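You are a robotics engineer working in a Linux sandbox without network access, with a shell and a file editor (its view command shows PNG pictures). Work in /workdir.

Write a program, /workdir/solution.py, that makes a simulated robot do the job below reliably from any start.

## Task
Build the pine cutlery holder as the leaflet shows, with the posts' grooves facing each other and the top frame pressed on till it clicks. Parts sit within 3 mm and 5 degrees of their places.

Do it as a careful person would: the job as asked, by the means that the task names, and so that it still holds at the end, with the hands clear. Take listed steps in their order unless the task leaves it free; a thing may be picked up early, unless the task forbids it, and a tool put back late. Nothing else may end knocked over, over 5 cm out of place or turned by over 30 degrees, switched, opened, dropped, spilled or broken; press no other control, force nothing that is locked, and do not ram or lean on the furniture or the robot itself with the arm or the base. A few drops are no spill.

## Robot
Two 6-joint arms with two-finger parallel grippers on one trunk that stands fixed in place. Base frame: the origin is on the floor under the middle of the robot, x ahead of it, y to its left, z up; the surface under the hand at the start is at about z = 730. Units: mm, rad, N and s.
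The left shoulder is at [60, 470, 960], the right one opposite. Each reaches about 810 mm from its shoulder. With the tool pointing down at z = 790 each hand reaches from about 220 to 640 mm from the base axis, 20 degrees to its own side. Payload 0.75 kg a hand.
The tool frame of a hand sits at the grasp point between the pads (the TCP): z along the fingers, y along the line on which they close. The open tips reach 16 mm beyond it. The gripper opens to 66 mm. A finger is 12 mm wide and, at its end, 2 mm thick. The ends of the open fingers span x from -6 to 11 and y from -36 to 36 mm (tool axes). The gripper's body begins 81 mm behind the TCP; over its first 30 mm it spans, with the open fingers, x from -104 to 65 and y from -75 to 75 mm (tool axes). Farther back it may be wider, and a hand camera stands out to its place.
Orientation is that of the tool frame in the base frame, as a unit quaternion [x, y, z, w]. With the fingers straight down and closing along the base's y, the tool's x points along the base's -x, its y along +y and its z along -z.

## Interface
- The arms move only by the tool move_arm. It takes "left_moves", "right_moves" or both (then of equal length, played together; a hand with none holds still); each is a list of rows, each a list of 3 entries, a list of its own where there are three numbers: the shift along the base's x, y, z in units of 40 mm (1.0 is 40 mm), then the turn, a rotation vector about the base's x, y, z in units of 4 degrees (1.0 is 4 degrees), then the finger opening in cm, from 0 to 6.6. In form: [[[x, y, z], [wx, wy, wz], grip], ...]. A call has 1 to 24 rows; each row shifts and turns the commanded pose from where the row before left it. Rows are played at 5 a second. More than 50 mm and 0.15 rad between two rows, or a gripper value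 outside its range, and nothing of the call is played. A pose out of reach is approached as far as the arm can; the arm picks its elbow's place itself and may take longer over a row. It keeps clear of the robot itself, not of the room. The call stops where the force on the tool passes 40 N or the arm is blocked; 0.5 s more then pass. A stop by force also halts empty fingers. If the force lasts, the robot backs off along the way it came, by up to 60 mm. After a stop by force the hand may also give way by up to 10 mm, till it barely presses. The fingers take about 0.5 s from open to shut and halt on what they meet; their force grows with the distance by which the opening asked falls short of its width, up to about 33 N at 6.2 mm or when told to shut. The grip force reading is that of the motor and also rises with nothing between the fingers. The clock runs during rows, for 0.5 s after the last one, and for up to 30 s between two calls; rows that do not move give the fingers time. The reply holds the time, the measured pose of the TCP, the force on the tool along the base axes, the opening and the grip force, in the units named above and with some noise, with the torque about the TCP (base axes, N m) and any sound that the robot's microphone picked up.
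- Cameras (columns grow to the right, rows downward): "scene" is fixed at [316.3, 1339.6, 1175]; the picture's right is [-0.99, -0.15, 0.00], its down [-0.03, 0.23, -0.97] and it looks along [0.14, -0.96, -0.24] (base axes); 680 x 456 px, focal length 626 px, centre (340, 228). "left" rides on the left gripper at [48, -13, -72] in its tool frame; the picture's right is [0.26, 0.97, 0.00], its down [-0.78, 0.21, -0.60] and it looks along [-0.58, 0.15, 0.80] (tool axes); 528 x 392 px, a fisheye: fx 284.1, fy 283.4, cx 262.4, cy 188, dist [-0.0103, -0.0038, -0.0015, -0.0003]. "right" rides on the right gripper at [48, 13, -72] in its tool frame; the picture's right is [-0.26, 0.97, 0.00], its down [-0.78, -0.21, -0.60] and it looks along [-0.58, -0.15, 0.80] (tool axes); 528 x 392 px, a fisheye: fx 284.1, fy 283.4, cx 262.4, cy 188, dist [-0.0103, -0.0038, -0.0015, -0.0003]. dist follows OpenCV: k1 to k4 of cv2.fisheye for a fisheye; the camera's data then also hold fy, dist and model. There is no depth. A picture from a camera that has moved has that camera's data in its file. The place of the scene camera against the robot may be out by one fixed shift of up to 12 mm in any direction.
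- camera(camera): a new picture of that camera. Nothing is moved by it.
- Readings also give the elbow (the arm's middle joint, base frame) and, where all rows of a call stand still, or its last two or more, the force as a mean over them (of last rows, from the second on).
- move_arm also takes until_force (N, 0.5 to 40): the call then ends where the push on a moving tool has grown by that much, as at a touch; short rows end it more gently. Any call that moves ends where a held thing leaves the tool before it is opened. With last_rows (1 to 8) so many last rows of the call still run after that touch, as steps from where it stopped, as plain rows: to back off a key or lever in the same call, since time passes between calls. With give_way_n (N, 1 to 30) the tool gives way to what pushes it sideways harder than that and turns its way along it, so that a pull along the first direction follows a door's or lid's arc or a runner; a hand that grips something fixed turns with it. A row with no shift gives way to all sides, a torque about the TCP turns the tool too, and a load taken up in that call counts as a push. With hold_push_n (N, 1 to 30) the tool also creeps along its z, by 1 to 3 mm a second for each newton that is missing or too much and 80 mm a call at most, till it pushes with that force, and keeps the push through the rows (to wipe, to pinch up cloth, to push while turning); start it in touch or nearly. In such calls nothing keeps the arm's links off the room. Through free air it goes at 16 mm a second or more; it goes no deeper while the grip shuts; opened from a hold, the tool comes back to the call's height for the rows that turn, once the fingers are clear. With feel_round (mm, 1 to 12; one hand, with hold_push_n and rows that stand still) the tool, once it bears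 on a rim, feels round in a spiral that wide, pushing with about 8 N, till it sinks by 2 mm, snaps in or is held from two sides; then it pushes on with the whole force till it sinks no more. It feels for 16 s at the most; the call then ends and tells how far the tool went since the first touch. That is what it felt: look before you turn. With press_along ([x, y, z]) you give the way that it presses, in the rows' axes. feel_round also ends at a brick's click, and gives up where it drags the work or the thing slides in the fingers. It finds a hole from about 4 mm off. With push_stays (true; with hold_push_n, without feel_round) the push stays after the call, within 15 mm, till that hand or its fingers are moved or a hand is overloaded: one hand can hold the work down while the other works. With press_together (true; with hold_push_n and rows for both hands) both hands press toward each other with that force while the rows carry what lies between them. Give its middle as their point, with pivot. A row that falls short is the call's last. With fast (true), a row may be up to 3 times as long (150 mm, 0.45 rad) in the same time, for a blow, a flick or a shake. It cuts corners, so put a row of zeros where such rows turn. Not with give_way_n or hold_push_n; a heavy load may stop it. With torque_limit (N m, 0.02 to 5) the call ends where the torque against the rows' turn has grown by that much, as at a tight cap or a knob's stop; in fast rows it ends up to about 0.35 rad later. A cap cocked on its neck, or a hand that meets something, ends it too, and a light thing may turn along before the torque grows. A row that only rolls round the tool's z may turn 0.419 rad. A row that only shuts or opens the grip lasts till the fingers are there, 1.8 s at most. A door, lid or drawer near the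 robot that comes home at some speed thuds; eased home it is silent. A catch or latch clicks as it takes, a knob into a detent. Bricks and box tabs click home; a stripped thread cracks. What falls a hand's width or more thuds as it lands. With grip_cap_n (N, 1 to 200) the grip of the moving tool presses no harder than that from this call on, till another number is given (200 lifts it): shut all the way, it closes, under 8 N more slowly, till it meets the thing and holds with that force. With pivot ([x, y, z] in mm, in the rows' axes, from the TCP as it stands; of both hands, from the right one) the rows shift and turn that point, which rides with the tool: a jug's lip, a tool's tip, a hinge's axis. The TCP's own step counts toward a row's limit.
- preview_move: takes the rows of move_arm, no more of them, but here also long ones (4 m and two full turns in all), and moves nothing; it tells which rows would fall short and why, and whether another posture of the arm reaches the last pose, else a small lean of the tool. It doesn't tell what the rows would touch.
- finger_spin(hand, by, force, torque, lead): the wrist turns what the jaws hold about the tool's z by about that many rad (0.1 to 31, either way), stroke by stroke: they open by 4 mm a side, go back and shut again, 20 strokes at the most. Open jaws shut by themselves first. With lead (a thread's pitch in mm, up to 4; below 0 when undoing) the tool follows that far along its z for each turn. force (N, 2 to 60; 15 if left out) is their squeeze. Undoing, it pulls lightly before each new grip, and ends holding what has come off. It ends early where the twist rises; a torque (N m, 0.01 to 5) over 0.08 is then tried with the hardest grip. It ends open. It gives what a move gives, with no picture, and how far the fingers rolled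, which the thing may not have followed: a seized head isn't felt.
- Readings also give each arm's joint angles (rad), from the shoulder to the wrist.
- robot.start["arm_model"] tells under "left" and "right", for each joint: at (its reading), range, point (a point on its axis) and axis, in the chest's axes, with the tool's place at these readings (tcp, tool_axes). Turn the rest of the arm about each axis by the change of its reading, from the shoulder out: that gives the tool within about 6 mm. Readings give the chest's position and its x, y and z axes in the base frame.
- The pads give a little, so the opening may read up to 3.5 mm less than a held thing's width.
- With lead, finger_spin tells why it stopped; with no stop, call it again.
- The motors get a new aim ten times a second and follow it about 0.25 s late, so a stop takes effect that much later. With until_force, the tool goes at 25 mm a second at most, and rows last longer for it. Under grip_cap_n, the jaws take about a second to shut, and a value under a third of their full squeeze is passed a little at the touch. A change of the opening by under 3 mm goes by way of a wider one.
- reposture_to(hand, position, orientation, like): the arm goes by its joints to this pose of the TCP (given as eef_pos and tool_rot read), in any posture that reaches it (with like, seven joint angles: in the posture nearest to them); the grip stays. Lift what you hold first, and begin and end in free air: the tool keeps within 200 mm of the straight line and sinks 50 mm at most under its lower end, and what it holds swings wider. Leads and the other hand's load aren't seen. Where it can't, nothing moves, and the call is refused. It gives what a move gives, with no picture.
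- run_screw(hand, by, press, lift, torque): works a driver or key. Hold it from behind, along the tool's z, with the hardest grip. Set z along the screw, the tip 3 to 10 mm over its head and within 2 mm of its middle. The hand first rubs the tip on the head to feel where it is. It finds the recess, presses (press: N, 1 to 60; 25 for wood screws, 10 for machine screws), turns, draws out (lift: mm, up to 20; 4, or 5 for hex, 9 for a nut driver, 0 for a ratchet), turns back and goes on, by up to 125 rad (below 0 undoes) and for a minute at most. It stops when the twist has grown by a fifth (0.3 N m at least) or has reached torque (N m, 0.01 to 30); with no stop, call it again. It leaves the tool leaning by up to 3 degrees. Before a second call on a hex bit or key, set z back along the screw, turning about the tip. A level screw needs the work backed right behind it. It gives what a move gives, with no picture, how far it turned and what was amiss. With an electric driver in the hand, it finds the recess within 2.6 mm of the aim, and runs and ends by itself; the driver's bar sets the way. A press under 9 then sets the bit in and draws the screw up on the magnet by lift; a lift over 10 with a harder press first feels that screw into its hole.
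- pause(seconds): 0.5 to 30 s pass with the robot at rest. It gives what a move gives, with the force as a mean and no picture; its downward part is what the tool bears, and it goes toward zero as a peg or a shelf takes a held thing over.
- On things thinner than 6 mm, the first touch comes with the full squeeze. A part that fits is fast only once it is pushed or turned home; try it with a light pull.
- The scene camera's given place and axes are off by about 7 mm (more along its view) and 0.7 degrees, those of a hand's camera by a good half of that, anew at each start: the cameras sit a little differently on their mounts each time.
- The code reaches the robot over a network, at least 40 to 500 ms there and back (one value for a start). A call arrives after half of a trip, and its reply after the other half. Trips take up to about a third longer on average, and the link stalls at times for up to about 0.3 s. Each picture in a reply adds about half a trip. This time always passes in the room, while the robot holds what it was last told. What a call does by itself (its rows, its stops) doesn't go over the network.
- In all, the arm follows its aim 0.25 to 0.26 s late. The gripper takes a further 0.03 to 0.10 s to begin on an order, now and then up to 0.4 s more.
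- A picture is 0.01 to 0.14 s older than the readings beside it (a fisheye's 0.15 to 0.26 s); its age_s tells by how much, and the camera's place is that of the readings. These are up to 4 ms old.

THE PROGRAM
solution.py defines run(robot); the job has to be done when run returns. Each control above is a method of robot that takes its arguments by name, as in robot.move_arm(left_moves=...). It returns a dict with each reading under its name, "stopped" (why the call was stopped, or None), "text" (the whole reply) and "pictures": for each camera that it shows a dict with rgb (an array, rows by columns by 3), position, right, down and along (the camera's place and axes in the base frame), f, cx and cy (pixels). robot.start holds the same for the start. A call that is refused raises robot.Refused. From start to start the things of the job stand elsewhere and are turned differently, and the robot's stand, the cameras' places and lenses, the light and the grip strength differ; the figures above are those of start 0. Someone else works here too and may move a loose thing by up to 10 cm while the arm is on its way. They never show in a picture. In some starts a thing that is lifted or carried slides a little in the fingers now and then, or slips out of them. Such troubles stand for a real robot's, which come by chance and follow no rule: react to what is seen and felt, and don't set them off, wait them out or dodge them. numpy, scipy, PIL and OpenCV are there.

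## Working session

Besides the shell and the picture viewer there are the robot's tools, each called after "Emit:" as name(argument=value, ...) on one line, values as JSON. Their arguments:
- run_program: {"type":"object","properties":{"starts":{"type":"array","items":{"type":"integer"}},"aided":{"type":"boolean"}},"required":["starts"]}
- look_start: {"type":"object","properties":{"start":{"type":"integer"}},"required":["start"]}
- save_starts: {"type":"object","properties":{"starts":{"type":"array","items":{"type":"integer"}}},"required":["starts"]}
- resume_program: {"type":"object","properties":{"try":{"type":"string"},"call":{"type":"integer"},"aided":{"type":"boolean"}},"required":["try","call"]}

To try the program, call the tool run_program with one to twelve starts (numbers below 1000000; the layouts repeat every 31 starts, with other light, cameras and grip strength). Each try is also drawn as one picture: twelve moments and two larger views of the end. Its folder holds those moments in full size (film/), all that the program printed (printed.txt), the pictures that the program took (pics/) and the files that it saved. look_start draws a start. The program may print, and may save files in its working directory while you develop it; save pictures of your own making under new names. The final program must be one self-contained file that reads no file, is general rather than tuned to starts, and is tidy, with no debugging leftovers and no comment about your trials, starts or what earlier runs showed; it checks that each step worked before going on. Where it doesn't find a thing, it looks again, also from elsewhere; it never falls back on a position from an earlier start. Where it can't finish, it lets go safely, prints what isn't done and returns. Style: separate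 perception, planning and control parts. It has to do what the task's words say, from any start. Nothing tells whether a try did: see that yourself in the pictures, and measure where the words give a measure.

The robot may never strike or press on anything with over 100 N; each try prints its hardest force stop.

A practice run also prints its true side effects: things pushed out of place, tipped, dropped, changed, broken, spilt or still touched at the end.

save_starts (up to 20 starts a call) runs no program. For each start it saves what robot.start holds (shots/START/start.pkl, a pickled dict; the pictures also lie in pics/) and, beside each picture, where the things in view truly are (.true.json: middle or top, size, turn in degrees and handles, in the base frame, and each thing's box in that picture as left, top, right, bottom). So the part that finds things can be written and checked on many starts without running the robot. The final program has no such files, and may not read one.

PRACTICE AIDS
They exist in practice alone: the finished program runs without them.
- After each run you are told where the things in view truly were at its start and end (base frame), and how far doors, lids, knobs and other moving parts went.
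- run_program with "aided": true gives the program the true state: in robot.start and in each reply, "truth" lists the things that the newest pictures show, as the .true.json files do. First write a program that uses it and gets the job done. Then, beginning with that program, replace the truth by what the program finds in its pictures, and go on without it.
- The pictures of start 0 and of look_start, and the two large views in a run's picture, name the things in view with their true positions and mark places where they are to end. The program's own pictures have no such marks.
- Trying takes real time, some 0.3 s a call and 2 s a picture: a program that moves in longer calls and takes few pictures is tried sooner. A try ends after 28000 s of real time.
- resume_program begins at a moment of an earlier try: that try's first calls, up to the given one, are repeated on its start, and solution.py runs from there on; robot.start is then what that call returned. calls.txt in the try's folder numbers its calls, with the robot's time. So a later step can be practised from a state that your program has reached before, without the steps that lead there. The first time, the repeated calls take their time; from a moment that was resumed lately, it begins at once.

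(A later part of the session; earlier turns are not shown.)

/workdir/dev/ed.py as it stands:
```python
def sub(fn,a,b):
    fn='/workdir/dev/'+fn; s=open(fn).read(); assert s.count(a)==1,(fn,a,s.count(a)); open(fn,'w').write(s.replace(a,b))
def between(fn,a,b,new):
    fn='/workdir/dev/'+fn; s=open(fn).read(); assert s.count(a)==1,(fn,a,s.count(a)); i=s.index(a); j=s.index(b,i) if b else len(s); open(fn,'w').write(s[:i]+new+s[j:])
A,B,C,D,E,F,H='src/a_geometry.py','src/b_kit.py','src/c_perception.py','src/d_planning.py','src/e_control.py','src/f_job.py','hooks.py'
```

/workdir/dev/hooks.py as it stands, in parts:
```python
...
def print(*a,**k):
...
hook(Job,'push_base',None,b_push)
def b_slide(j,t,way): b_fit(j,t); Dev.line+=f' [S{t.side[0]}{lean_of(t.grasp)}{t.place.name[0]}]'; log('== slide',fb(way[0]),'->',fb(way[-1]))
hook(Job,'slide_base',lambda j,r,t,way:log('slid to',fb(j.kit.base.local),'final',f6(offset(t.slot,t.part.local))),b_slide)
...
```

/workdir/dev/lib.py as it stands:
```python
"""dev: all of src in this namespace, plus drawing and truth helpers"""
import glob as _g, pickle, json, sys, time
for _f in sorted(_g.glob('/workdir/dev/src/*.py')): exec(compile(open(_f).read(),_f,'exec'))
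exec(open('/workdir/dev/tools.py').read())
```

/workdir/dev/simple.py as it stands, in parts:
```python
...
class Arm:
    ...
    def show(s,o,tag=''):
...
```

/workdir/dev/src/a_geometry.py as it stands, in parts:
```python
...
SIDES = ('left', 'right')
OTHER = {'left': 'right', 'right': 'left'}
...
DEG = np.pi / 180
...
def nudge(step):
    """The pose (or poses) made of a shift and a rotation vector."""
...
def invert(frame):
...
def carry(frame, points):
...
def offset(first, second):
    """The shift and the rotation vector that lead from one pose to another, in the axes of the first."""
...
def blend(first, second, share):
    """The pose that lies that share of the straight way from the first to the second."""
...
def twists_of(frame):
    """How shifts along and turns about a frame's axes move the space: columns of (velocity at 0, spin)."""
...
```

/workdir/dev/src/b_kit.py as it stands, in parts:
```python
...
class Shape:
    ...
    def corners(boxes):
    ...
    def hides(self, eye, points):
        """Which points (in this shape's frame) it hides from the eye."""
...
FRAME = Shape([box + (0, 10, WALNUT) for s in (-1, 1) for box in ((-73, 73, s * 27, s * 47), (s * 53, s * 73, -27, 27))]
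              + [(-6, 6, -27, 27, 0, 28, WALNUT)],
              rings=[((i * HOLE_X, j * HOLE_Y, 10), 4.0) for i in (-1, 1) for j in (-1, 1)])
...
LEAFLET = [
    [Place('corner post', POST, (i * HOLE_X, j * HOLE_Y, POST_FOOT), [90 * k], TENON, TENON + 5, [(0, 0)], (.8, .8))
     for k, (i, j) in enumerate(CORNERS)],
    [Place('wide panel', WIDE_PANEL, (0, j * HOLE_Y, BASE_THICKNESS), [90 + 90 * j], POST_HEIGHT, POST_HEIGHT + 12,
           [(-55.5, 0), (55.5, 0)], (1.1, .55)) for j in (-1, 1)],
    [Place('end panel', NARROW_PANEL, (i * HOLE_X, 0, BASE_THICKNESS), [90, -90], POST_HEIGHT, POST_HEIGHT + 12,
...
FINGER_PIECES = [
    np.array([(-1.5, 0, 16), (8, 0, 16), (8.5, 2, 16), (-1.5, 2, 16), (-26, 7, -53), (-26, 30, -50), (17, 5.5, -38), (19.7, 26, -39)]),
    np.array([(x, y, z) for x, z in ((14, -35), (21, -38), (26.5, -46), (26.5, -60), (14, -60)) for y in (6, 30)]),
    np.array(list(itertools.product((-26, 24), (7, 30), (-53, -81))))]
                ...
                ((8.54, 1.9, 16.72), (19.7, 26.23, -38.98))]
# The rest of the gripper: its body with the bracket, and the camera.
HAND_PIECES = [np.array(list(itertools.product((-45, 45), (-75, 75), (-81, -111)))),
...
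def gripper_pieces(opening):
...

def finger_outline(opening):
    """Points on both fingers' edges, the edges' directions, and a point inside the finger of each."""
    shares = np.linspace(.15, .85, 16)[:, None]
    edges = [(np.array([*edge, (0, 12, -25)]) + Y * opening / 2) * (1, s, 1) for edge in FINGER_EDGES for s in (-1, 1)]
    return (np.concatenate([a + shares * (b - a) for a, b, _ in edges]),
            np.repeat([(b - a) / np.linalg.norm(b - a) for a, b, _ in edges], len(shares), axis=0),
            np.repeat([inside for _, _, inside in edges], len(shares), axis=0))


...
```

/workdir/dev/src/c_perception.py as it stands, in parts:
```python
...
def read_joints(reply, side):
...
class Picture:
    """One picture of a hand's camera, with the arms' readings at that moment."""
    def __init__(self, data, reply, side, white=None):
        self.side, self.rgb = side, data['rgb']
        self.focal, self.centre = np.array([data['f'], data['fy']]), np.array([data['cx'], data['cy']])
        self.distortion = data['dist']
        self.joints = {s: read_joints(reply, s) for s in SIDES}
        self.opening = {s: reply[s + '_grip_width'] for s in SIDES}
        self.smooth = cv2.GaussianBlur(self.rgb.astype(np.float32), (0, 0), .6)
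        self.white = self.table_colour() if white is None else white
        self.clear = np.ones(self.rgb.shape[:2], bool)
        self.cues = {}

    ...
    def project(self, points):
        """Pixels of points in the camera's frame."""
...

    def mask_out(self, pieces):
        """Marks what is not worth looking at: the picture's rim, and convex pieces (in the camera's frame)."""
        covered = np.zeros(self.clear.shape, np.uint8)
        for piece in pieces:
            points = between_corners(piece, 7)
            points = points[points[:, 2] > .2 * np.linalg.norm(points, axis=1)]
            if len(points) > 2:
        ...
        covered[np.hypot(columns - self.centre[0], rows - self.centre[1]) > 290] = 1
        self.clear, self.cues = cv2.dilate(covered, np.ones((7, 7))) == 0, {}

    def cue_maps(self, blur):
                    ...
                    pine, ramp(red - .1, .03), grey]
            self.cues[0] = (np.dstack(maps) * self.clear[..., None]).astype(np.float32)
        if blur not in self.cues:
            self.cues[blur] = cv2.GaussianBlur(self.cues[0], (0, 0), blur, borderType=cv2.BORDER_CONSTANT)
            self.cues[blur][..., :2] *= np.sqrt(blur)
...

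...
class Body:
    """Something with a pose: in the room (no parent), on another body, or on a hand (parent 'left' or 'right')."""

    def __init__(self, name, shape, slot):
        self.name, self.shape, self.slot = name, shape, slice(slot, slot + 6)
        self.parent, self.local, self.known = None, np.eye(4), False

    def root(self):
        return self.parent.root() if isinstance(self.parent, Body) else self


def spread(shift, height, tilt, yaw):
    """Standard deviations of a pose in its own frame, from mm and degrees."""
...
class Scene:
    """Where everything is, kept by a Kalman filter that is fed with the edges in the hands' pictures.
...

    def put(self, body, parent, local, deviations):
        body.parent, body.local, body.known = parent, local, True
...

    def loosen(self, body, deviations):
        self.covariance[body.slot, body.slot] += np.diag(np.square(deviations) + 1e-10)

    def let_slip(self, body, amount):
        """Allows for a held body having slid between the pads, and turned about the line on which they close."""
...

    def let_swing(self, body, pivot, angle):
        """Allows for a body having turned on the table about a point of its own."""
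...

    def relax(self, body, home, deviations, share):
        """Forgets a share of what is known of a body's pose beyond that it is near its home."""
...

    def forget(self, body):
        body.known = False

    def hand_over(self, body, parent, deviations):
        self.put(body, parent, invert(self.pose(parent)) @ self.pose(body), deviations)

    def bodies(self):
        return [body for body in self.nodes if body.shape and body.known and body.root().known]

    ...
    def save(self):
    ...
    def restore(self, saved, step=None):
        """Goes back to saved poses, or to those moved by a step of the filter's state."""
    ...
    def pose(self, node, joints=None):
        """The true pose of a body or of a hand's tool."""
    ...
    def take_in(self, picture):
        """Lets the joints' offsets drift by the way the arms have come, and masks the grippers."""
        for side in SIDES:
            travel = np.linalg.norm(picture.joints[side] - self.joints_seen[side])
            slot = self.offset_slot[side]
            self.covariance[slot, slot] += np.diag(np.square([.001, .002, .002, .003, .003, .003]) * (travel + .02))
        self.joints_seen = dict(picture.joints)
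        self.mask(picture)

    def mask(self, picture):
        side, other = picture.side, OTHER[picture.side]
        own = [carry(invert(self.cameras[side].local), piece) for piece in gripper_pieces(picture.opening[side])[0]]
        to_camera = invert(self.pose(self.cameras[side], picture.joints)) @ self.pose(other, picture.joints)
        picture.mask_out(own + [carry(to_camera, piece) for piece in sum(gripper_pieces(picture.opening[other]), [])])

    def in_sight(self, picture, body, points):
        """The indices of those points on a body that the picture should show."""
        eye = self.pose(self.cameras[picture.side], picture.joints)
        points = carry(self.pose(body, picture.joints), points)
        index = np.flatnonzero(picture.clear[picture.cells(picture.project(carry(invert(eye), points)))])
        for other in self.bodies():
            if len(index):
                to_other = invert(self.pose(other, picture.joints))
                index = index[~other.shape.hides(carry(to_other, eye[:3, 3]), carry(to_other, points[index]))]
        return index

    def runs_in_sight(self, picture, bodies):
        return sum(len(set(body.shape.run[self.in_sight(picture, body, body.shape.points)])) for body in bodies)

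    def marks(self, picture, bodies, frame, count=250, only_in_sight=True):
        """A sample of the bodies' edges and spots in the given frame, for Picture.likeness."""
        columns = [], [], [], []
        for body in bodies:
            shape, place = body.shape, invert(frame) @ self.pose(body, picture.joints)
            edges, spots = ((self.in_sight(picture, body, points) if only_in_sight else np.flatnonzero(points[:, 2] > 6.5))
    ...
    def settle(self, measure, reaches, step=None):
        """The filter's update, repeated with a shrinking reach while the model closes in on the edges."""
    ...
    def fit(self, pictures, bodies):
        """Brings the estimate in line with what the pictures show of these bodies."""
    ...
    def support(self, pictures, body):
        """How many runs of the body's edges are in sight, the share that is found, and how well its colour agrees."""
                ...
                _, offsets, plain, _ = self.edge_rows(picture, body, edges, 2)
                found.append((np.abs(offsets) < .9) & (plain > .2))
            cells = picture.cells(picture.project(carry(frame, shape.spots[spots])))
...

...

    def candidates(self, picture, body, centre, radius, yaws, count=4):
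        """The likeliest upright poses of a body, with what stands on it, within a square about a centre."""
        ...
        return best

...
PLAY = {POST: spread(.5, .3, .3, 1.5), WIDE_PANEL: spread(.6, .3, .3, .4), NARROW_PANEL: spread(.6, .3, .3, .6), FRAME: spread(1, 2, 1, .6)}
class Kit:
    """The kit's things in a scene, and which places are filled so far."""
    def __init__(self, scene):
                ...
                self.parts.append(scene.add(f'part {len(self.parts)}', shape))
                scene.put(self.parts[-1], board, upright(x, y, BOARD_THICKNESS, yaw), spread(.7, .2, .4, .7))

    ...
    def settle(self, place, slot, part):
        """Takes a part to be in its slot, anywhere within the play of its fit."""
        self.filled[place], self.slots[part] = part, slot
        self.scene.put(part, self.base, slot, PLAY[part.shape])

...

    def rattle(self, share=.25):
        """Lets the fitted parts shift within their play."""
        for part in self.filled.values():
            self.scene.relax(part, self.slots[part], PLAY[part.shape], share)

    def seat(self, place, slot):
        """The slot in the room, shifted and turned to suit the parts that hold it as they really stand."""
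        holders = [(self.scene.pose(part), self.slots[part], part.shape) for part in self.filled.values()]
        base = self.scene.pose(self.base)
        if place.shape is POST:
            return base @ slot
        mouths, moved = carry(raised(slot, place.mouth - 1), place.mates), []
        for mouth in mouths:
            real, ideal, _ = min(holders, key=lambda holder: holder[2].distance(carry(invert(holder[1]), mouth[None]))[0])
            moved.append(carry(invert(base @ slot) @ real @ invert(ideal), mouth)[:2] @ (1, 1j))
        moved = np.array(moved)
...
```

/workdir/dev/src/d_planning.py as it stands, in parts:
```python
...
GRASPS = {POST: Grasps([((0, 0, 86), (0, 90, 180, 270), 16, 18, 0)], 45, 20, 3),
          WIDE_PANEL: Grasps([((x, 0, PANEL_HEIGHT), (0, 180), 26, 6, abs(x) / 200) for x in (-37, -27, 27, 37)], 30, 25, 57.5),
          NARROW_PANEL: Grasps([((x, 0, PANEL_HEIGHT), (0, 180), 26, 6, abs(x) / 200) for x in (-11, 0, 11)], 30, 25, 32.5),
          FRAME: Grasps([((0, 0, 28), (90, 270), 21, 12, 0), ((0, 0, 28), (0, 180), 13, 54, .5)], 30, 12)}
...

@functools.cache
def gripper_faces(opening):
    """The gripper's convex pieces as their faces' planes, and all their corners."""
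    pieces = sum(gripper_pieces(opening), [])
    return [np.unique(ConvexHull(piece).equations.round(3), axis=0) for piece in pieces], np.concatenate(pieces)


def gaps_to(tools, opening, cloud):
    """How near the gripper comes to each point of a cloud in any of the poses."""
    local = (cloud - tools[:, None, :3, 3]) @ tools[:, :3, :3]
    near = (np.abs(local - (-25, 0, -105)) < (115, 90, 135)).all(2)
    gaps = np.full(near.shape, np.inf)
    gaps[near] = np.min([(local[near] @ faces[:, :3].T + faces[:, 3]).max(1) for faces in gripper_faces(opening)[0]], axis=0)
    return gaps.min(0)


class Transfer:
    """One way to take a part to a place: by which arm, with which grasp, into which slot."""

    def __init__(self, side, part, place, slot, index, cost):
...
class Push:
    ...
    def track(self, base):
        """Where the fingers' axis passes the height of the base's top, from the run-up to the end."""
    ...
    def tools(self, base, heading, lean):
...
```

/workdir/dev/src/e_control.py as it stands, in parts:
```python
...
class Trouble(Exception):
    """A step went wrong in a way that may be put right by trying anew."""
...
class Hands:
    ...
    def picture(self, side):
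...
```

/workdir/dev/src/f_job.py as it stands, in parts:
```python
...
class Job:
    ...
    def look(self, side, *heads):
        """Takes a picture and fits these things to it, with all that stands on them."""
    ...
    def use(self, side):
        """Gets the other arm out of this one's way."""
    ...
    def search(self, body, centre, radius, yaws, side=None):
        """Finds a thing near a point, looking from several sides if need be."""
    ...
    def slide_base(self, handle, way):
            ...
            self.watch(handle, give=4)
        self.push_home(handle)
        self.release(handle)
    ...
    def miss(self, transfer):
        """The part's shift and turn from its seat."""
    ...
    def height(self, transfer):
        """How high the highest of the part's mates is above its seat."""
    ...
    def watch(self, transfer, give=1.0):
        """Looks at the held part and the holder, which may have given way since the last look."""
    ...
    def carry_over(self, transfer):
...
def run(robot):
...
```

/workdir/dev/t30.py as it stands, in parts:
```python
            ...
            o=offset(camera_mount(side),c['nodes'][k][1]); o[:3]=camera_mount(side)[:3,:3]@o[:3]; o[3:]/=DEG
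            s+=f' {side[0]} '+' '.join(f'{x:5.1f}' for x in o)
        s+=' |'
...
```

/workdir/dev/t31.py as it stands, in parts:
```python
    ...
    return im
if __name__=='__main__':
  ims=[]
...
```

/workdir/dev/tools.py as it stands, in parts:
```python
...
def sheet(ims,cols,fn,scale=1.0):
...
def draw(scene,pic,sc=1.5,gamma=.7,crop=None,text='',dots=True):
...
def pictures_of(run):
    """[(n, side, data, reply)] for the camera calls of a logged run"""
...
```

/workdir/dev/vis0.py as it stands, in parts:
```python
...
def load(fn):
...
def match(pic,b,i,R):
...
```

View /workdir/view/a.png

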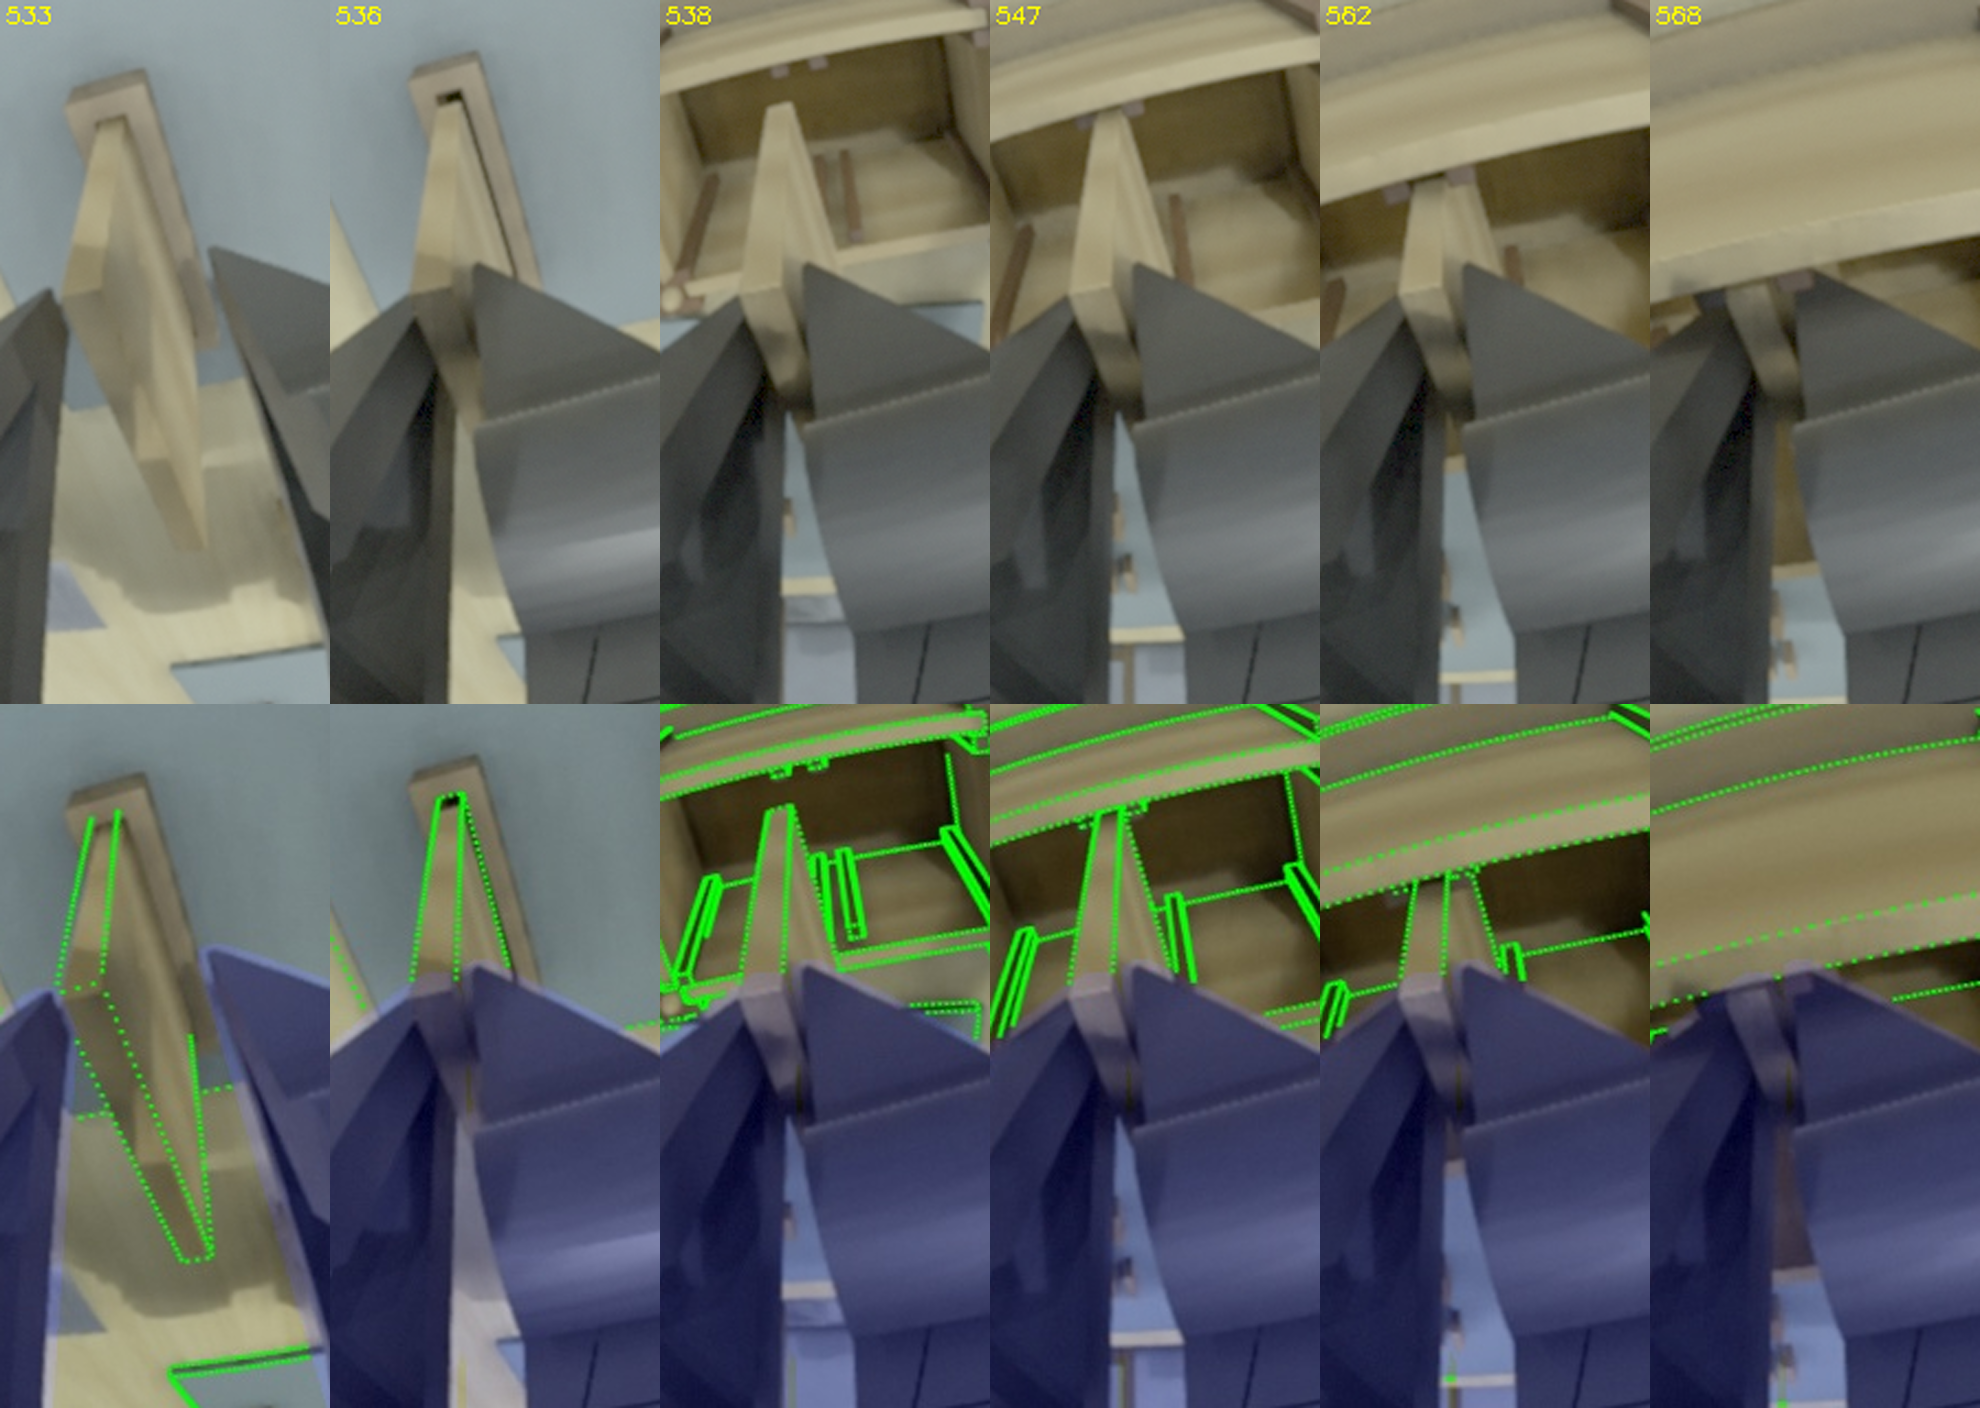

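```bash
cd /workdir/dev; cp -r src src_024; python - <<'EOF'
from ed import *
# gripper_faces moves to the shapes
between(D,'''@functools.cache
def gripper_faces''','def gaps_to','')
sub(B,'''def finger_outline(opening):''','''@functools.cache
def gripper_faces(opening):
    """The gripper's convex pieces as their faces' planes, the fingers' first, and all their corners."""
    pieces = sum(gripper_pieces(opening), [])
    return [np.unique(ConvexHull(piece).equations.round(3), axis=0) for piece in pieces], np.concatenate(pieces)


def fingers_hide(eye, points, opening, margin=1.0):
    """Which points (in the tool frame) the fingers hide from the eye, or nearly."""
    rays, hidden = points - eye, np.zeros(len(points), bool)
    ends = 1 - 3 * margin / np.linalg.norm(rays, axis=1)
    for faces in gripper_faces(round(2 * opening) / 2)[0][:2 * len(FINGER_PIECES)]:
        rates = rays @ faces[:, :3].T
        crossings = (margin - faces[:, :3] @ eye - faces[:, 3]) / (rates + 1e-12)
        hidden |= np.where(rates < 0, crossings, 0).max(1) < np.minimum(np.where(rates > 0, crossings, 1).min(1), ends)
    return hidden


def finger_outline(opening):''')
sub(C,"        self.clear = np.ones(self.rgb.shape[:2], bool)\n","        self.open = self.clear = np.ones(self.rgb.shape[:2], bool)\n")
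between(C,'''    def mask_out(self, pieces):''','''        covered = np.zeros''','''    def beside(self, pieces):
        """The pixels that are clear of the picture's rim and of these convex pieces (in the camera's frame)."""
''')
sub(C,"        self.clear, self.cues = cv2.dilate(covered, np.ones((7, 7))) == 0, {}\n","        return cv2.dilate(covered, np.ones((7, 7))) == 0\n")
sub(C,"            self.cues[0] = (np.dstack(maps) * self.clear[..., None]).astype(np.float32)\n","            self.cues[0] = np.dstack(maps).astype(np.float32)\n")
sub(C,"cv2.GaussianBlur(self.cues[0], (0, 0), blur,","cv2.GaussianBlur(self.cues[0] * self.clear[..., None], (0, 0), blur,")
between(C,'''    def mask(self, picture):''','''    def runs_in_sight''','''    def mask(self, picture):
        """Marks which pixels are clear of the other hand (open), and of the camera's own fingers too (clear)."""
        side, other = picture.side, OTHER[picture.side]
        to_camera = invert(self.pose(self.cameras[side], picture.joints))
        own, others = ([carry(to_camera @ self.pose(hand, picture.joints), piece) for piece in pieces] for hand, pieces in (
            (side, gripper_pieces(picture.opening[side])[0]), (other, sum(gripper_pieces(picture.opening[other]), []))))
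        picture.open = picture.beside(others)
        picture.clear, picture.cues = picture.open & picture.beside(own), {}

    def in_sight(self, picture, body, points):
        """The indices of those points on a body that the picture should show."""
        camera = self.cameras[picture.side]
        eye = self.pose(camera, picture.joints)
        points = carry(self.pose(body, picture.joints), points)
        seen = carry(invert(eye), points)
        cells = picture.cells(picture.project(seen))
        index = np.flatnonzero(picture.open[cells])
        index = index[picture.clear[cells][index] | ~fingers_hide(camera.local[:3, 3], carry(camera.local, seen[index]), picture.opening[picture.side])]
        for other in self.bodies():
            if len(index):
                to_other = invert(self.pose(other, picture.joints))
                index = index[~other.shape.hides(carry(to_other, eye[:3, 3]), carry(to_other, points[index]))]
        return index

''')
EOF
grep -n "clear" src/*.py | grep -v "^src/d_\|keeping"
```

```text
src/c_perception.py:21:        self.open = self.clear = np.ones(self.rgb.shape[:2], bool)
src/c_perception.py:44:        height, width = self.clear.shape
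src/c_perception.py:48:        """The pixels that are clear of the picture's rim and of these convex pieces (in the camera's frame)."""
src/c_perception.py:49:        covered = np.zeros(self.clear.shape, np.uint8)
src/c_perception.py:76:            self.cues[blur] = cv2.GaussianBlur(self.cues[0] * self.clear[..., None], (0, 0), blur, borderType=cv2.BORDER_CONSTANT)
src/c_perception.py:251:        """Marks which pixels are clear of the other hand (open), and of the camera's own fingers too (clear)."""
src/c_perception.py:257:        picture.clear, picture.cues = picture.open & picture.beside(own), {}
src/c_perception.py:267:        index = index[picture.clear[cells][index] | ~fingers_hide(camera.local[:3, 3], carry(camera.local, seen[index]), picture.opening[picture.side])]
```

```bash
cd /workdir/dev; python - <<'EOF'
from ed import *
sub(C,'''    """Something with a pose: in the room (no parent), on another body, or on a hand (parent 'left' or 'right')."""
''','''    """Something with a pose: in the room (no parent), on another body, or on a hand (parent 'left' or 'right').

    A body that is held by its parent stays near a home pose; its play is the covariance about that.
    """
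''')
sub(C,"        self.parent, self.local, self.known = None, np.eye(4), False\n","        self.parent, self.local, self.known = None, np.eye(4), False\n        self.home = self.play = None\n")
between(C,'''    def put(self, body, parent, local, deviations):''','''    def loosen(''','''    def put(self, body, parent, local, deviations, tied=False):
        body.parent, body.local, body.known = parent, local, True
        body.home, body.play = (local, np.diag(np.square(deviations))) if tied else (None, None)
        self.covariance[body.slot] = self.covariance[:, body.slot] = 0
        self.loosen(body, deviations)

''')
between(C,'''    def let_slip(self, body, amount):''','''    def let_swing(''','''    def grip(self, body, side, grasp):
        """Takes a body to be in a hand by about this grasp, centred and squared by the pads."""
        error = offset(PADS, invert(self.pose(side)) @ self.pose(body) @ grasp @ PADS)
        self.put(body, side, PADS @ nudge(error * (1, 0, 1, 0, 1, 0)) @ invert(grasp @ PADS), np.zeros(6), tied=True)
        body.play = self.slip(body, (.5, .3, .5, .3 * DEG, .8 * DEG, .3 * DEG))
        self.covariance[body.slot, body.slot] += body.play

    @staticmethod
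    def slip(body, deviations):
        """The covariance of a held body's pose for deviations in the pads' frame."""
        motion = twists_of(invert(body.local) @ PADS) * deviations
        return motion @ motion.T

    def let_move(self, body, amount):
        """Allows for a body having slid between the pads; or on the table, with the readings being farther off too."""
        if body.parent in SIDES:
            self.covariance[body.slot, body.slot] += self.slip(body, amount * np.array([.1, 0, .14, 0, .2 * DEG, 0]))
        else:
            self.loosen(body, amount * spread(.3, 0, 0, .22))

''')
between(C,'''    def relax(self, body, home''','''    def forget(''','''    def rattle(self, share=.25):
        """Forgets a share of what is known of held bodies' poses beyond that they are near their homes."""
        kept = np.sqrt(1 - share)
        for body in [body for body in self.nodes if body.home is not None]:
            body.local = blend(body.home, body.local, kept)
            self.covariance[body.slot] *= kept
            self.covariance[:, body.slot] *= kept
            self.covariance[body.slot, body.slot] += share * body.play

    def let_drift(self, side, amount):
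        """Allows for an arm's offsets having changed as on a way of so many rad."""
        slot = self.offset_slot[side]
        self.covariance[slot, slot] += np.diag(np.square([.001, .002, .002, .003, .003, .003]) * amount)

''')
between(C,'''    def hand_over(self''','''    def bodies(''','')
between(C,'''        for side in SIDES:
            travel = np.linalg.norm''','''        self.joints_seen = dict(picture.joints)''','''        self.rattle()
        for side in SIDES:
            self.let_drift(side, np.linalg.norm(picture.joints[side] - self.joints_seen[side]) + .02)
''')
sub(C,"Lets the joints' offsets drift by the way the arms have come, and masks the grippers.","Allows for what may have changed since the last picture, and masks the grippers.")
sub(C,"found.append((np.abs(offsets) < .9) & (plain > .2))","found.append(np.clip((1.3 - np.abs(offsets)) / .8, 0, 1) * (plain > .1))")
sub(C,'''    def candidates(self''','''    def track(self, picture, head, amounts, focus=None):
        """Fits a thing and what stands on it, allowing it to have moved by ever greater amounts till it fits well.

        Returns the merit of the best fit, in which the focus counts as much as all else; None if little is in sight.
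        """
        before, family, outcomes = self.save(), self.family(head), []
        runs = self.runs_in_sight(picture, family)
        judged = [family] + ([[focus]] if focus and self.runs_in_sight(picture, [focus]) >= 16 else [])
        for amount in amounts if runs >= 16 else amounts[:1]:
            self.restore(before)
            self.let_move(head, amount)
            if head.parent is None and outcomes:
                self.let_drift(picture.side, (amount / 4) ** 2)
            self.fit([picture], family)
            merit = np.mean([self.merit([picture], bodies) for bodies in judged])
            outcomes.append((merit - (.03 + 1 / max(runs, 1)) * len(outcomes), merit, amount, self.save()))
            if merit > (.7 if head.parent is None or len(outcomes) > 1 else .92):
                break
        _, merit, amount, outcome = max(outcomes, key=lambda outcome: outcome[0])
        self.restore(outcome)
        self.last = amount
        if head.parent in SIDES and amount >= 4:
            head.home = head.local
        return merit if runs >= 16 else None

    def candidates(self''')
sub(C,"spread(.7, .2, .4, .7))","spread(.7, .2, .4, .7), tied=True)")
sub(C,"self.scene.put(part, self.base, slot, PLAY[part.shape])","self.scene.put(part, self.base, slot, PLAY[part.shape], tied=True)")
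between(C,'''    def rattle(self, share=.25):
        """Lets the fitted''','''    def seat(''','')
sub(B,"# The rest of the gripper:","PADS = pose(8 * Z)\n# The rest of the gripper:")
EOF
cat > replay.py <<'EOF'
"""replays the perception of the fits in logged runs: python replay.py batch start[:n] ..."""
from lib import *
import re,glob,os
PLACES=sum(LEAFLET,[])
def f6(v): return ' '.join(f'{x:5.1f}' for x in np.r_[v[:3],v[3:]/DEG])
class FakeHands: pass
def episodes(run):
    L=open(f'/workdir/runs/{run}/detail.txt').read().split('\n'); out=[]
    for i,l in enumerate(L):
        m=re.match(r'\[(\d+) t\d+\] == (\w+ ?\w*) (left|right) (part \d+|top frame) lean (\S+) at .* slot \[\s*(\S+)\s+(\S+?)\s*\]',l)
        if m and '== slide' not in L[i+1] and os.path.exists(f'/workdir/runs/{run}/cp{m[1]}.pkl'):
            ev=[]
            for l in L[i+1:]:
                if ' == ' in l or 'Setback' in l or 'look release' in l: break
                k=re.match(r'\[(\d+) t\d+\]\s+(look pick|shut|carry_over|enter|lower|push_home)',l)
                if k: ev.append((int(k[1]),k[2],l))
            if any(e[1]=='push_home' for e in ev) and any(e[1]=='shut' for e in ev): out.append((int(m[1]),m[2],m[3],m[4],int(m[5]),(float(m[6]),float(m[7])),ev))
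    return out
def replay(run,P,ep,verbose=False,ims=None):
    n0,pname,side,partname,lean,xy,ev=ep
    d=pickle.load(open(f'/workdir/runs/{run}/cp{n0}.pkl','rb')); j=Job.__new__(Job); S=j.scene=Scene(d['S']['joints']); K=j.kit=Kit(S); Bd={n.name:n for n in S.nodes}
    for n,(p,l,k) in zip(S.nodes,d['nodes']): n.parent,n.local,n.known=Bd.get(p,p),l,k
    vars(S).update(d['S'])
    for i,n in d['filled'].items(): K.settle(PLACES[i],min(PLACES[i].slots,key=lambda own:np.abs(own-Bd[n].local)[:3,:3].sum()),Bd[n])
    place=next(p for p in PLACES if p.name==pname and np.allclose(p.slots[0][:2,3],xy)); part=Bd[partname]
    j.hands=FakeHands(); t=None; byn={p[0]+1:p for p in P}; merits=[]; amounts=''
    for n,what,line in ev:
        if what=='shut':
            G=GRASPS[part.shape]; rel=invert(S.pose(part))@S.pose(side)
            k=min(range(len(G.tools)),key=lambda k:np.linalg.norm(offset(G.tools[k],rel)*(1,1,1,100,100,100)))
            t=Transfer(side,part,place,place.slots[0],k,0); S.grip(part,side,t.grasp); j.held=t; first=True; continue
        _,s,data,reply=byn[n]; S.joints={s:read_joints(reply,s) for s in SIDES}
        p=Picture(data,reply,side,d['H']['white'][side]); j.hands.picture=lambda side:(S.take_in(p),p)[1]
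        try:
            if t is None: j.inspect(side,part)
            elif what=='look pick': j.check_hold(t)
            else:
                if first: t.slot=min(place.slots,key=lambda s:abs(offset(S.pose(K.base)@s,S.pose(part))[5]))
                j.watch(t,give=4 if first else 2 if what=='push_home' else 1); first=False
        except Trouble as e: amounts+='!'; verbose and print(e)
        amounts+=str(S.last) +',' if S.last>4 else '.'
        if t: merits.append((S.merit([p],[part]),S.merit([p],S.family(K.base)))); held=offset(PADS,part.local@t.grasp@PADS)
        if verbose: print(n,what,S.last,*([f6(j.miss(t)),'|',f6(held),np.round(merits[-1],2),S.runs_in_sight(p,[part])] if t else [np.round(S.support([p],part),2)]))
        if ims is not None: ims.append(draw(S,p,1,text=f'{n} {what}'))
    old=np.array(re.search(r'seen (.*?) \|',ev[-1][2])[1].split(),float)
    print(run[-3:],f'{n0:4d}',pname[0]+side[0],f'{lean:3d} miss',f6(j.miss(t)),'| old',f6(old*(1,1,1,DEG,DEG,DEG)),'| held',f6(held),np.round(np.median(merits[1:],0),2),amounts,flush=True)
if __name__=='__main__':
  for a in sys.argv[2:]:
    st,*ns=a.split(':'); run=f'{sys.argv[1]}_start{st}'; P=pictures_of(run)
    for ep in episodes(run):
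        if not ns: replay(run,P,ep)
        elif str(ep[0]) in ns: ims=[]; replay(run,P,ep,True,ims); sheet(ims[:4]+ims[4:-4][::max(1,(len(ims)-8+3)//4)][:4]+ims[-4:],4,'/workdir/view/a.png')
EOF
python - <<'EOF'
from ed import *
between(F,'''    def look(self, side, *heads):''','''    def use(self, side):''','''    def inspect(self, side, body):
        """Takes a picture of a thing that stands on the table, or on something there, and fits it."""
        picture = self.hands.picture(side)
        merit = self.scene.track(picture, body.root(), (0, 6, 25), body)
        if merit is None or merit < .45:
            raise Trouble(f'the {body.name} is not where it was')
        return picture

''')
between(F,'''        scene, base, part = self.scene, self.kit.base, transfer.part
        self.kit.rattle()''','''    def carry_over(''','''        picture = self.hands.picture(transfer.side)
        shaded = transfer.part.shape is FRAME and self.height(transfer) < 25
        merit = self.scene.track(picture, self.kit.base, (.3 * give,) if shaded else (1.3 * give, 10, 25))
        self.check_hold(transfer, picture)
        if not shaded and merit is not None and merit < .42:
            raise Trouble('the base is not where it should be')
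        return picture

    def check_hold(self, transfer, picture=None):
        """Fits the held part to a picture; to a new one with more doubt, as after lifting it."""
        merit = self.scene.track(picture or self.hands.picture(transfer.side), transfer.part, (0, 10, 35) if picture else (4, 12, 35))
        if merit is not None and merit < .35:
            raise Trouble(f'the {transfer.place.name} is not in the fingers as it should be')

''')
EOF
export OMP_NUM_THREADS=1 OPENBLAS_NUM_THREADS=1; time (python replay.py 024 142 146 > /tmp/r1.txt & python replay.py 024 150 139 > /tmp/r2.txt; wait); cat /tmp/r1.txt /tmp/r2.txt
```

```text
142   30 cl   0 miss   0.5  -0.7  -0.1  -0.4   0.2  -0.6 | old   0.6  -0.5   0.0  -0.4   0.1  -0.2 | held   0.4   0.1  -0.1  -0.4   0.4  -0.2 [0.83 0.89] ..............
142   71 cl   0 miss  -0.5   0.3  -0.3   0.1  -0.4  -0.5 | old  -0.6   0.1  -0.1   0.2  -0.2   0.1 | held  -2.2   0.1  -0.3   0.0   1.6   0.2 [0.79 0.9 ] ............
142  105 cl  10 miss  -0.8   0.1  -0.8   0.1   0.7  -0.1 | old  -0.8   0.1  -1.0   0.1   0.5  -0.1 | held  -1.0   0.2   0.3   0.0   0.5   0.3 [0.77 0.84] ..............
142  142 cl   0 miss  -0.3   0.4   0.2  -0.3  -0.2  -0.4 | old  -0.2   0.5  -0.1  -0.1  -0.1   0.5 | held  -2.0   0.4   0.6  -0.0   0.7  -0.7 [0.8  0.89] ..............
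142  180 wl   0 miss  -2.4   2.1  -1.7   1.4   1.3  -0.2 | old  -0.7   0.4   2.2  -0.2   0.6  -0.3 | held  -0.3   0.2   3.4  -0.4  -2.7   0.3 [0.67 0.74] ................10,......10,
142  237 wl   5 miss   0.3  -0.9  -1.2  -0.8  -0.6  -0.1 | old   1.5  -1.0   0.0  -0.6  -0.7  -0.3 | held   1.4   0.2   1.5   0.0  -1.1   0.0 [0.8  0.85] .............................10,
142  307 er  -5 miss  -0.7   0.3  -0.5   0.5   1.2   0.3 | old  -1.3   0.3  -0.1   0.6   1.7   0.5 | held  -2.0  -0.2   0.7   0.2  -1.1   0.0 [0.83 0.76] ....................
142  360 er -10 miss   3.9  -1.9  -2.1  -2.1  -3.0  -1.2 | old   2.7  -1.6   0.5  -1.3  -2.0  -0.3 | held  -0.9  -0.1   0.9   0.3   0.2   0.3 [0.88 0.65] ....................
142  526 dr   5 miss  -1.0   3.0  -1.1   0.5   0.3   1.5 | old  -0.3   2.2   3.9   1.0   1.2   0.8 | held  -6.2  -0.6   5.5   0.2  -0.9   0.1 [0.83 0.79] 25,..................
146   31 cl   5 miss  -0.5   1.0  -0.7   0.1  -0.3   0.3 | old  -0.7   1.1  -0.8  -0.0  -0.2   0.4 | held  -0.7   0.4   1.3   0.1   0.7  -0.2 [0.83 0.93] .............
146   65 cl   5 miss   0.1  -0.7   0.4   0.6  -0.2   0.4 | old   0.3  -0.8   0.0   0.8  -0.3   0.3 | held   0.1   0.2   2.0   1.1   2.0  -0.1 [0.89 0.86] ...............
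146  104 cl   0 miss   0.0   0.3  -0.4  -0.2  -0.1   0.2 | old   0.1   0.3  -0.4  -0.2  -0.2   0.2 | held   0.9   0.3   1.7   0.7   0.3   0.1 [0.9  0.94] .............
146  138 cr  10 miss   0.1  -0.2  -0.1  -0.9   0.3   0.7 | old   0.1   0.3  -0.4  -0.7   0.2   0.2 | held  -1.0  -0.2  -1.3   0.2   0.1   0.4 [0.79 0.82] ...................
146  193 wl   0 miss  -1.3   0.0   0.5   0.4   1.0   0.5 | old  -1.3   0.6   1.5  -0.2   1.0  -0.9 | held  -0.6   0.2   0.2  -0.4  -1.7   0.1 [0.81 0.82] ..................10,...
146  838 wl   5 miss   1.0   0.1  -1.6  -0.4  -0.1   0.1 | old   1.4   0.0  -1.7  -0.4  -0.3   0.0 | held  -1.3   0.3   0.8  -0.1  -0.4   0.3 [0.86 0.89] ...................
146  889 er   0 miss   0.4   0.2   0.4   0.2   0.1  -0.5 | old  -0.3   0.0  -0.0   0.1   0.7  -0.1 | held  -1.2  -0.2   0.9   0.4  -0.3  -0.0 [0.95 0.82] ...................
146  943 er  -5 miss   0.2  -0.4  -0.1  -0.4   0.5  -0.7 | old  -0.6  -0.2  -0.7  -0.2   1.1  -0.4 | held  -0.1  -0.3   0.1   0.2   0.3   0.2 [0.92 0.68] ...................
146  990 dr  -5 miss   0.1  -0.9   0.4  -0.4   0.2  -0.2 | old  -0.7  -0.8  -0.1  -0.3   0.6  -0.1 | held  -1.8  -0.2   0.3   0.2  -0.1   0.0 [0.89 0.79] ...................
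146 1038 tr  -5 miss   3.3  -5.9  -7.0   0.2  -0.3   0.6 | old   0.1  -0.0   0.5   0.3  -0.4  -0.0 | held  -1.5  -0.2  -2.3   1.6  -1.5   0.2 [0.71 0.35] 25,............
150   41 cl   0 miss  -0.7   1.1  -0.6   0.3   0.2   0.0 | old  -0.6   1.1  -0.6   0.3   0.1  -0.1 | held  -0.1   0.4   1.0   0.3   0.4  -0.1 [0.82 0.93] ..............
150   84 cl  10 miss   0.9  -2.0  -0.7  -0.7  -0.5   0.3 | old   1.0  -2.0  -0.9  -0.6  -0.6   0.2 | held  -1.0   0.3   0.0   1.0   1.1  -0.0 [0.88 0.95] ..................
150  136 cl   0 miss   0.5   0.4  -0.4  -0.3  -0.1  -0.4 | old   0.6   0.5  -0.6  -0.2  -0.2  -0.3 | held  -1.3   0.2   4.3   0.3   0.3   0.5 [0.92 0.89] ...10,.........
150  195 cl   5 miss  -0.9  -0.2  11.1  -0.8   1.3  -4.6 | old  -1.0  -1.0   7.6  -0.3  -0.3   0.1 | held   0.6   0.2   4.6   0.2   0.3   0.3 [0.82 0.79] ...........10,............
150  778 wl   0 miss  -2.6  -0.1   6.6  -0.6   4.2  -0.1 | old  -5.5  -0.1   1.7  -0.2   4.2  -0.7 | held  -0.1  -0.7   0.7  -0.3  16.3   0.5 [0.71 0.85] .........35,10,.......10,....................10,.........10,.10,
139   32 cl   0 miss   0.4  -0.1  -0.7   0.1   0.5  -0.2 | old   0.5  -0.0  -0.9   0.2   0.6   0.1 | held  -0.9   0.2   0.8   0.3   1.1  -0.3 [0.88 0.9 ] ............
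139   64 cl   0 miss  -0.7   0.2   0.1  -0.2   0.2   0.0 | old  -0.7   0.3  -0.5  -0.3   0.2   0.1 | held  -1.6   0.3  -0.9  -0.0   0.5  -0.1 [0.98 0.91] .............
139  100 cl  15 miss  -0.2  -0.2  -0.4   0.2  -2.6  -0.3 | old  -1.9  -0.2  -0.5   0.2  -1.3  -0.3 | held  -1.5   0.2  -1.2   0.1   4.5  -0.0 [0.83 0.84] ..................10,
139  158 cl  25 miss   0.1  -2.0   0.1   0.7  -0.7   0.4 | old  -0.0  -2.0  -0.0   0.8  -0.6   0.4 | held   0.0   0.3   0.9  -0.4   1.9   0.3 [0.91 0.79] .............
139  193 wl   0 miss  -1.6  -0.4   1.1  -0.3   1.4   0.1 | old  -1.6  -0.4   1.3  -0.2   1.2   0.1 | held  -1.5   0.1  -0.9  -0.4  -0.9   0.5 [0.79 0.84] ...................
139  238 wl   5 miss   1.4  -0.3  -0.6  -0.5  -0.4   0.3 | old   0.8   2.0  -0.3   1.3   0.1   0.1 | held   1.1   0.1  -1.6   0.3   0.3   0.6 [0.73 0.83] ....................
139  293 er   5 miss  -1.1   0.5   0.3   0.3   0.2  -0.3 | old  -0.9   0.4   0.3   0.3   0.2  -0.2 | held  -0.5  -0.2  -1.1   0.1  -0.2   0.1 [0.9  0.79] ..................
139  340 er   5 miss  -1.3   0.1   0.3   0.1   0.6  -0.2 | old  -1.3   0.2   0.4   0.2   0.7  -0.1 | held  -0.2  -0.1   0.1   0.1   0.2   0.0 [0.95 0.79] .....................
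139  397 dr   5 miss  -2.6  -0.2   0.2  -0.1   1.0   0.1 | old  -2.6  -0.6   0.4   0.0   1.1  -0.7 | held  -0.3  -0.1   0.9   0.1  -0.2   0.0 [0.92 0.74] ......................
139  454 tr   5 miss   0.5   0.1  -0.5  -0.3   0.2  -0.1 | old   0.2   0.2   0.2  -0.4   0.1  -0.2 | held  -1.2  -0.1   1.3  -0.4   0.1  -0.0 [0.61 0.69] ............
real	2m32.022s
user	3m49.463s
sys	0m2.940s
```

```bash
cd /workdir/dev; export OMP_NUM_THREADS=1 OPENBLAS_NUM_THREADS=1; python replay.py 024 146:1038; cp ../view/a.png ../view/b.png; python replay.py 024 150:195 | tail -27
```

```text
1041 look pick 25 [144.     0.8    0.95]
1043 look pick 0 [127.     0.8    0.89]
1046 look pick 4 403.6 -147.4 -93.6   1.4  -1.6  88.9 |  -1.6  -0.4  -2.5   1.1  -1.9   0.1 [0.7 0. ] 145
1050 carry_over 0   2.5  -6.5  31.2  -0.1  -0.4   0.8 |  -1.5  -0.3  -2.3   1.3  -1.9   0.1 [0.58 0.6 ] 146
1052 carry_over 0   1.1  -4.2   7.0   0.2  -0.1   1.3 |  -1.6  -0.3  -2.2   1.4  -1.9   0.1 [0.7  0.31] 145
1054 enter 0   3.7  -7.9   6.6  -0.3  -0.5   0.8 |  -1.6  -0.2  -2.2   1.4  -1.9   0.1 [0.71 0.48] 145
1057 lower 0   2.9  -5.5   3.0  -0.1  -0.5   0.6 |  -1.6  -0.2  -2.1   1.4  -1.9   0.1 [0.74 0.24] 145
1059 lower 0   3.3  -5.1  -1.0   0.2  -0.1   0.5 |  -1.6  -0.2  -2.1   1.4  -1.9   0.1 [0.7 0.3] 142
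1061 lower 0   4.0  -5.4  -1.5   0.1  -0.3   0.4 |  -1.6  -0.2  -2.1   1.4  -1.9   0.0 [0.73 0.35] 143
1063 lower 0   4.1  -5.6  -3.5   0.1  -0.3   0.5 |  -1.6  -0.1  -2.1   1.4  -1.9   0.1 [0.73 0.34] 139
1065 lower 0   3.9  -5.3  -5.1   0.1  -0.2   0.5 |  -1.6  -0.1  -2.1   1.5  -1.9   0.1 [0.72 0.32] 137
1067 push_home 0   3.3  -5.8  -6.9   0.2  -0.2   0.7 |  -1.5  -0.2  -2.2   1.6  -1.7   0.1 [0.72 0.43] 135
1069 push_home 0   3.3  -5.9  -7.0   0.2  -0.3   0.6 |  -1.5  -0.2  -2.3   1.6  -1.5   0.2 [0.67 0.41] 136
146 1038 tr  -5 miss   3.3  -5.9  -7.0   0.2  -0.3   0.6 | old   0.1  -0.0   0.5   0.3  -0.4  -0.0 | held  -1.5  -0.2  -2.3   1.6  -1.5   0.2 [0.71 0.35] 25,............
200 look pick 0 [147.     0.81   0.87]
202 look pick 0 [145.     0.76   0.85]
205 look pick 4 265.7 -32.3  23.3   0.3  -0.5  89.0 |  -0.0   0.2  -0.4  -0.8   1.1   0.1 [0.76 0.35] 137
208 carry_over 0  -2.3  -0.1  42.5   0.5   0.4  -4.6 |  -0.0   0.2  -0.3  -0.8   0.9   0.1 [0.82 0.88] 137
210 carry_over 0  -0.4  -1.1  22.0  -0.2   0.0  -4.9 |  -0.0   0.2  -0.2  -0.8   1.0   0.2 [0.82 0.84] 137
212 enter 0  -0.6   1.6  19.7  -0.2   0.2  -4.5 |  -0.0   0.2  -0.3  -0.8   1.0   0.3 [0.83 0.82] 137
217 lower 0   0.8   0.8  15.5   0.0   0.2  -4.7 |   0.0   0.2  -0.3  -0.7   1.0   0.3 [0.82 0.82] 137
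219 lower 0   1.5   0.8  13.0   0.2   0.2  -4.6 |   0.0   0.2  -0.3  -0.7   0.9   0.3 [0.81 0.79] 137
221 lower 0   1.1   0.4  12.6   0.1   0.2  -4.5 |   0.0   0.2  -0.3  -0.7   1.0   0.3 [0.83 0.79] 135
223 lower 0   0.8   0.6  12.4   0.0   0.4  -4.5 |   0.0   0.2  -0.3  -0.6   1.0   0.4 [0.82 0.8 ] 136
225 enter 0  -2.5   0.2  18.5   0.1   2.5  -4.4 |   0.4   0.1   0.5  -0.2   0.0   0.3 [0.82 0.82] 135
228 lower 10   0.8   1.1  13.6  -0.0   0.7  -4.2 |   0.4   0.2   2.7   0.0  -0.1   0.3 [0.78 0.79] 135
230 lower 0  -0.3   1.0  12.8   0.1   0.8  -4.5 |   0.3   0.3   2.9   0.1  -0.0   0.3 [0.8  0.82] 135
232 lower 0  -0.5   1.0  12.5   0.1   0.7  -4.6 |   0.2   0.3   2.9   0.1   0.0   0.3 [0.79 0.81] 135
234 enter 0  -0.3   1.1  16.9   0.0   0.7  -4.0 |   0.2   0.3   3.0   0.2   0.0   0.3 [0.8  0.79] 136
237 lower 0   2.0   0.5  14.8   0.1   0.7  -4.1 |   0.8   0.1   3.8   0.1  -0.3   0.3 [0.8  0.79] 136
239 lower 0   1.4  -0.0  13.6   0.0   1.0  -4.1 |   0.9   0.1   4.2   0.0  -0.3   0.4 [0.8  0.79] 136
241 lower 0   1.3  -0.0  13.2   0.1   0.8  -4.1 |   0.8   0.1   4.4   0.1  -0.1   0.4 [0.83 0.82] 136
243 enter 0  -2.5   2.0  18.5  -0.8   2.3  -4.6 |   0.6   0.2   4.6   0.0  -1.2   0.4 [0.86 0.77] 135
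249 lower 0  -0.4   0.8  19.3  -0.9   2.5  -4.7 |   0.5   0.2   4.7   0.0  -1.3   0.4 [0.84 0.78] 135
251 lower 0   0.3   0.9  15.8  -0.8   2.2  -4.7 |   0.5   0.2   4.7   0.0  -1.3   0.3 [0.82 0.78] 135
253 lower 0  -0.6   0.5  14.7  -0.8   2.3  -4.7 |   0.5   0.2   4.7   0.0  -1.2   0.3 [0.81 0.77] 135
255 lower 0  -0.2   0.4  12.2  -0.8   2.1  -4.8 |   0.5   0.2   4.7   0.0  -1.2   0.3 [0.79 0.75] 135
257 push_home 0  -0.9  -0.2  11.1  -0.8   1.3  -4.6 |   0.6   0.2   4.6   0.2   0.3   0.3 [0.79 0.77] 136
150  195 cl   5 miss  -0.9  -0.2  11.1  -0.8   1.3  -4.6 | old  -1.0  -1.0   7.6  -0.3  -0.3   0.1 | held   0.6   0.2   4.6   0.2   0.3   0.3 [0.82 0.79] ...........10,............
```

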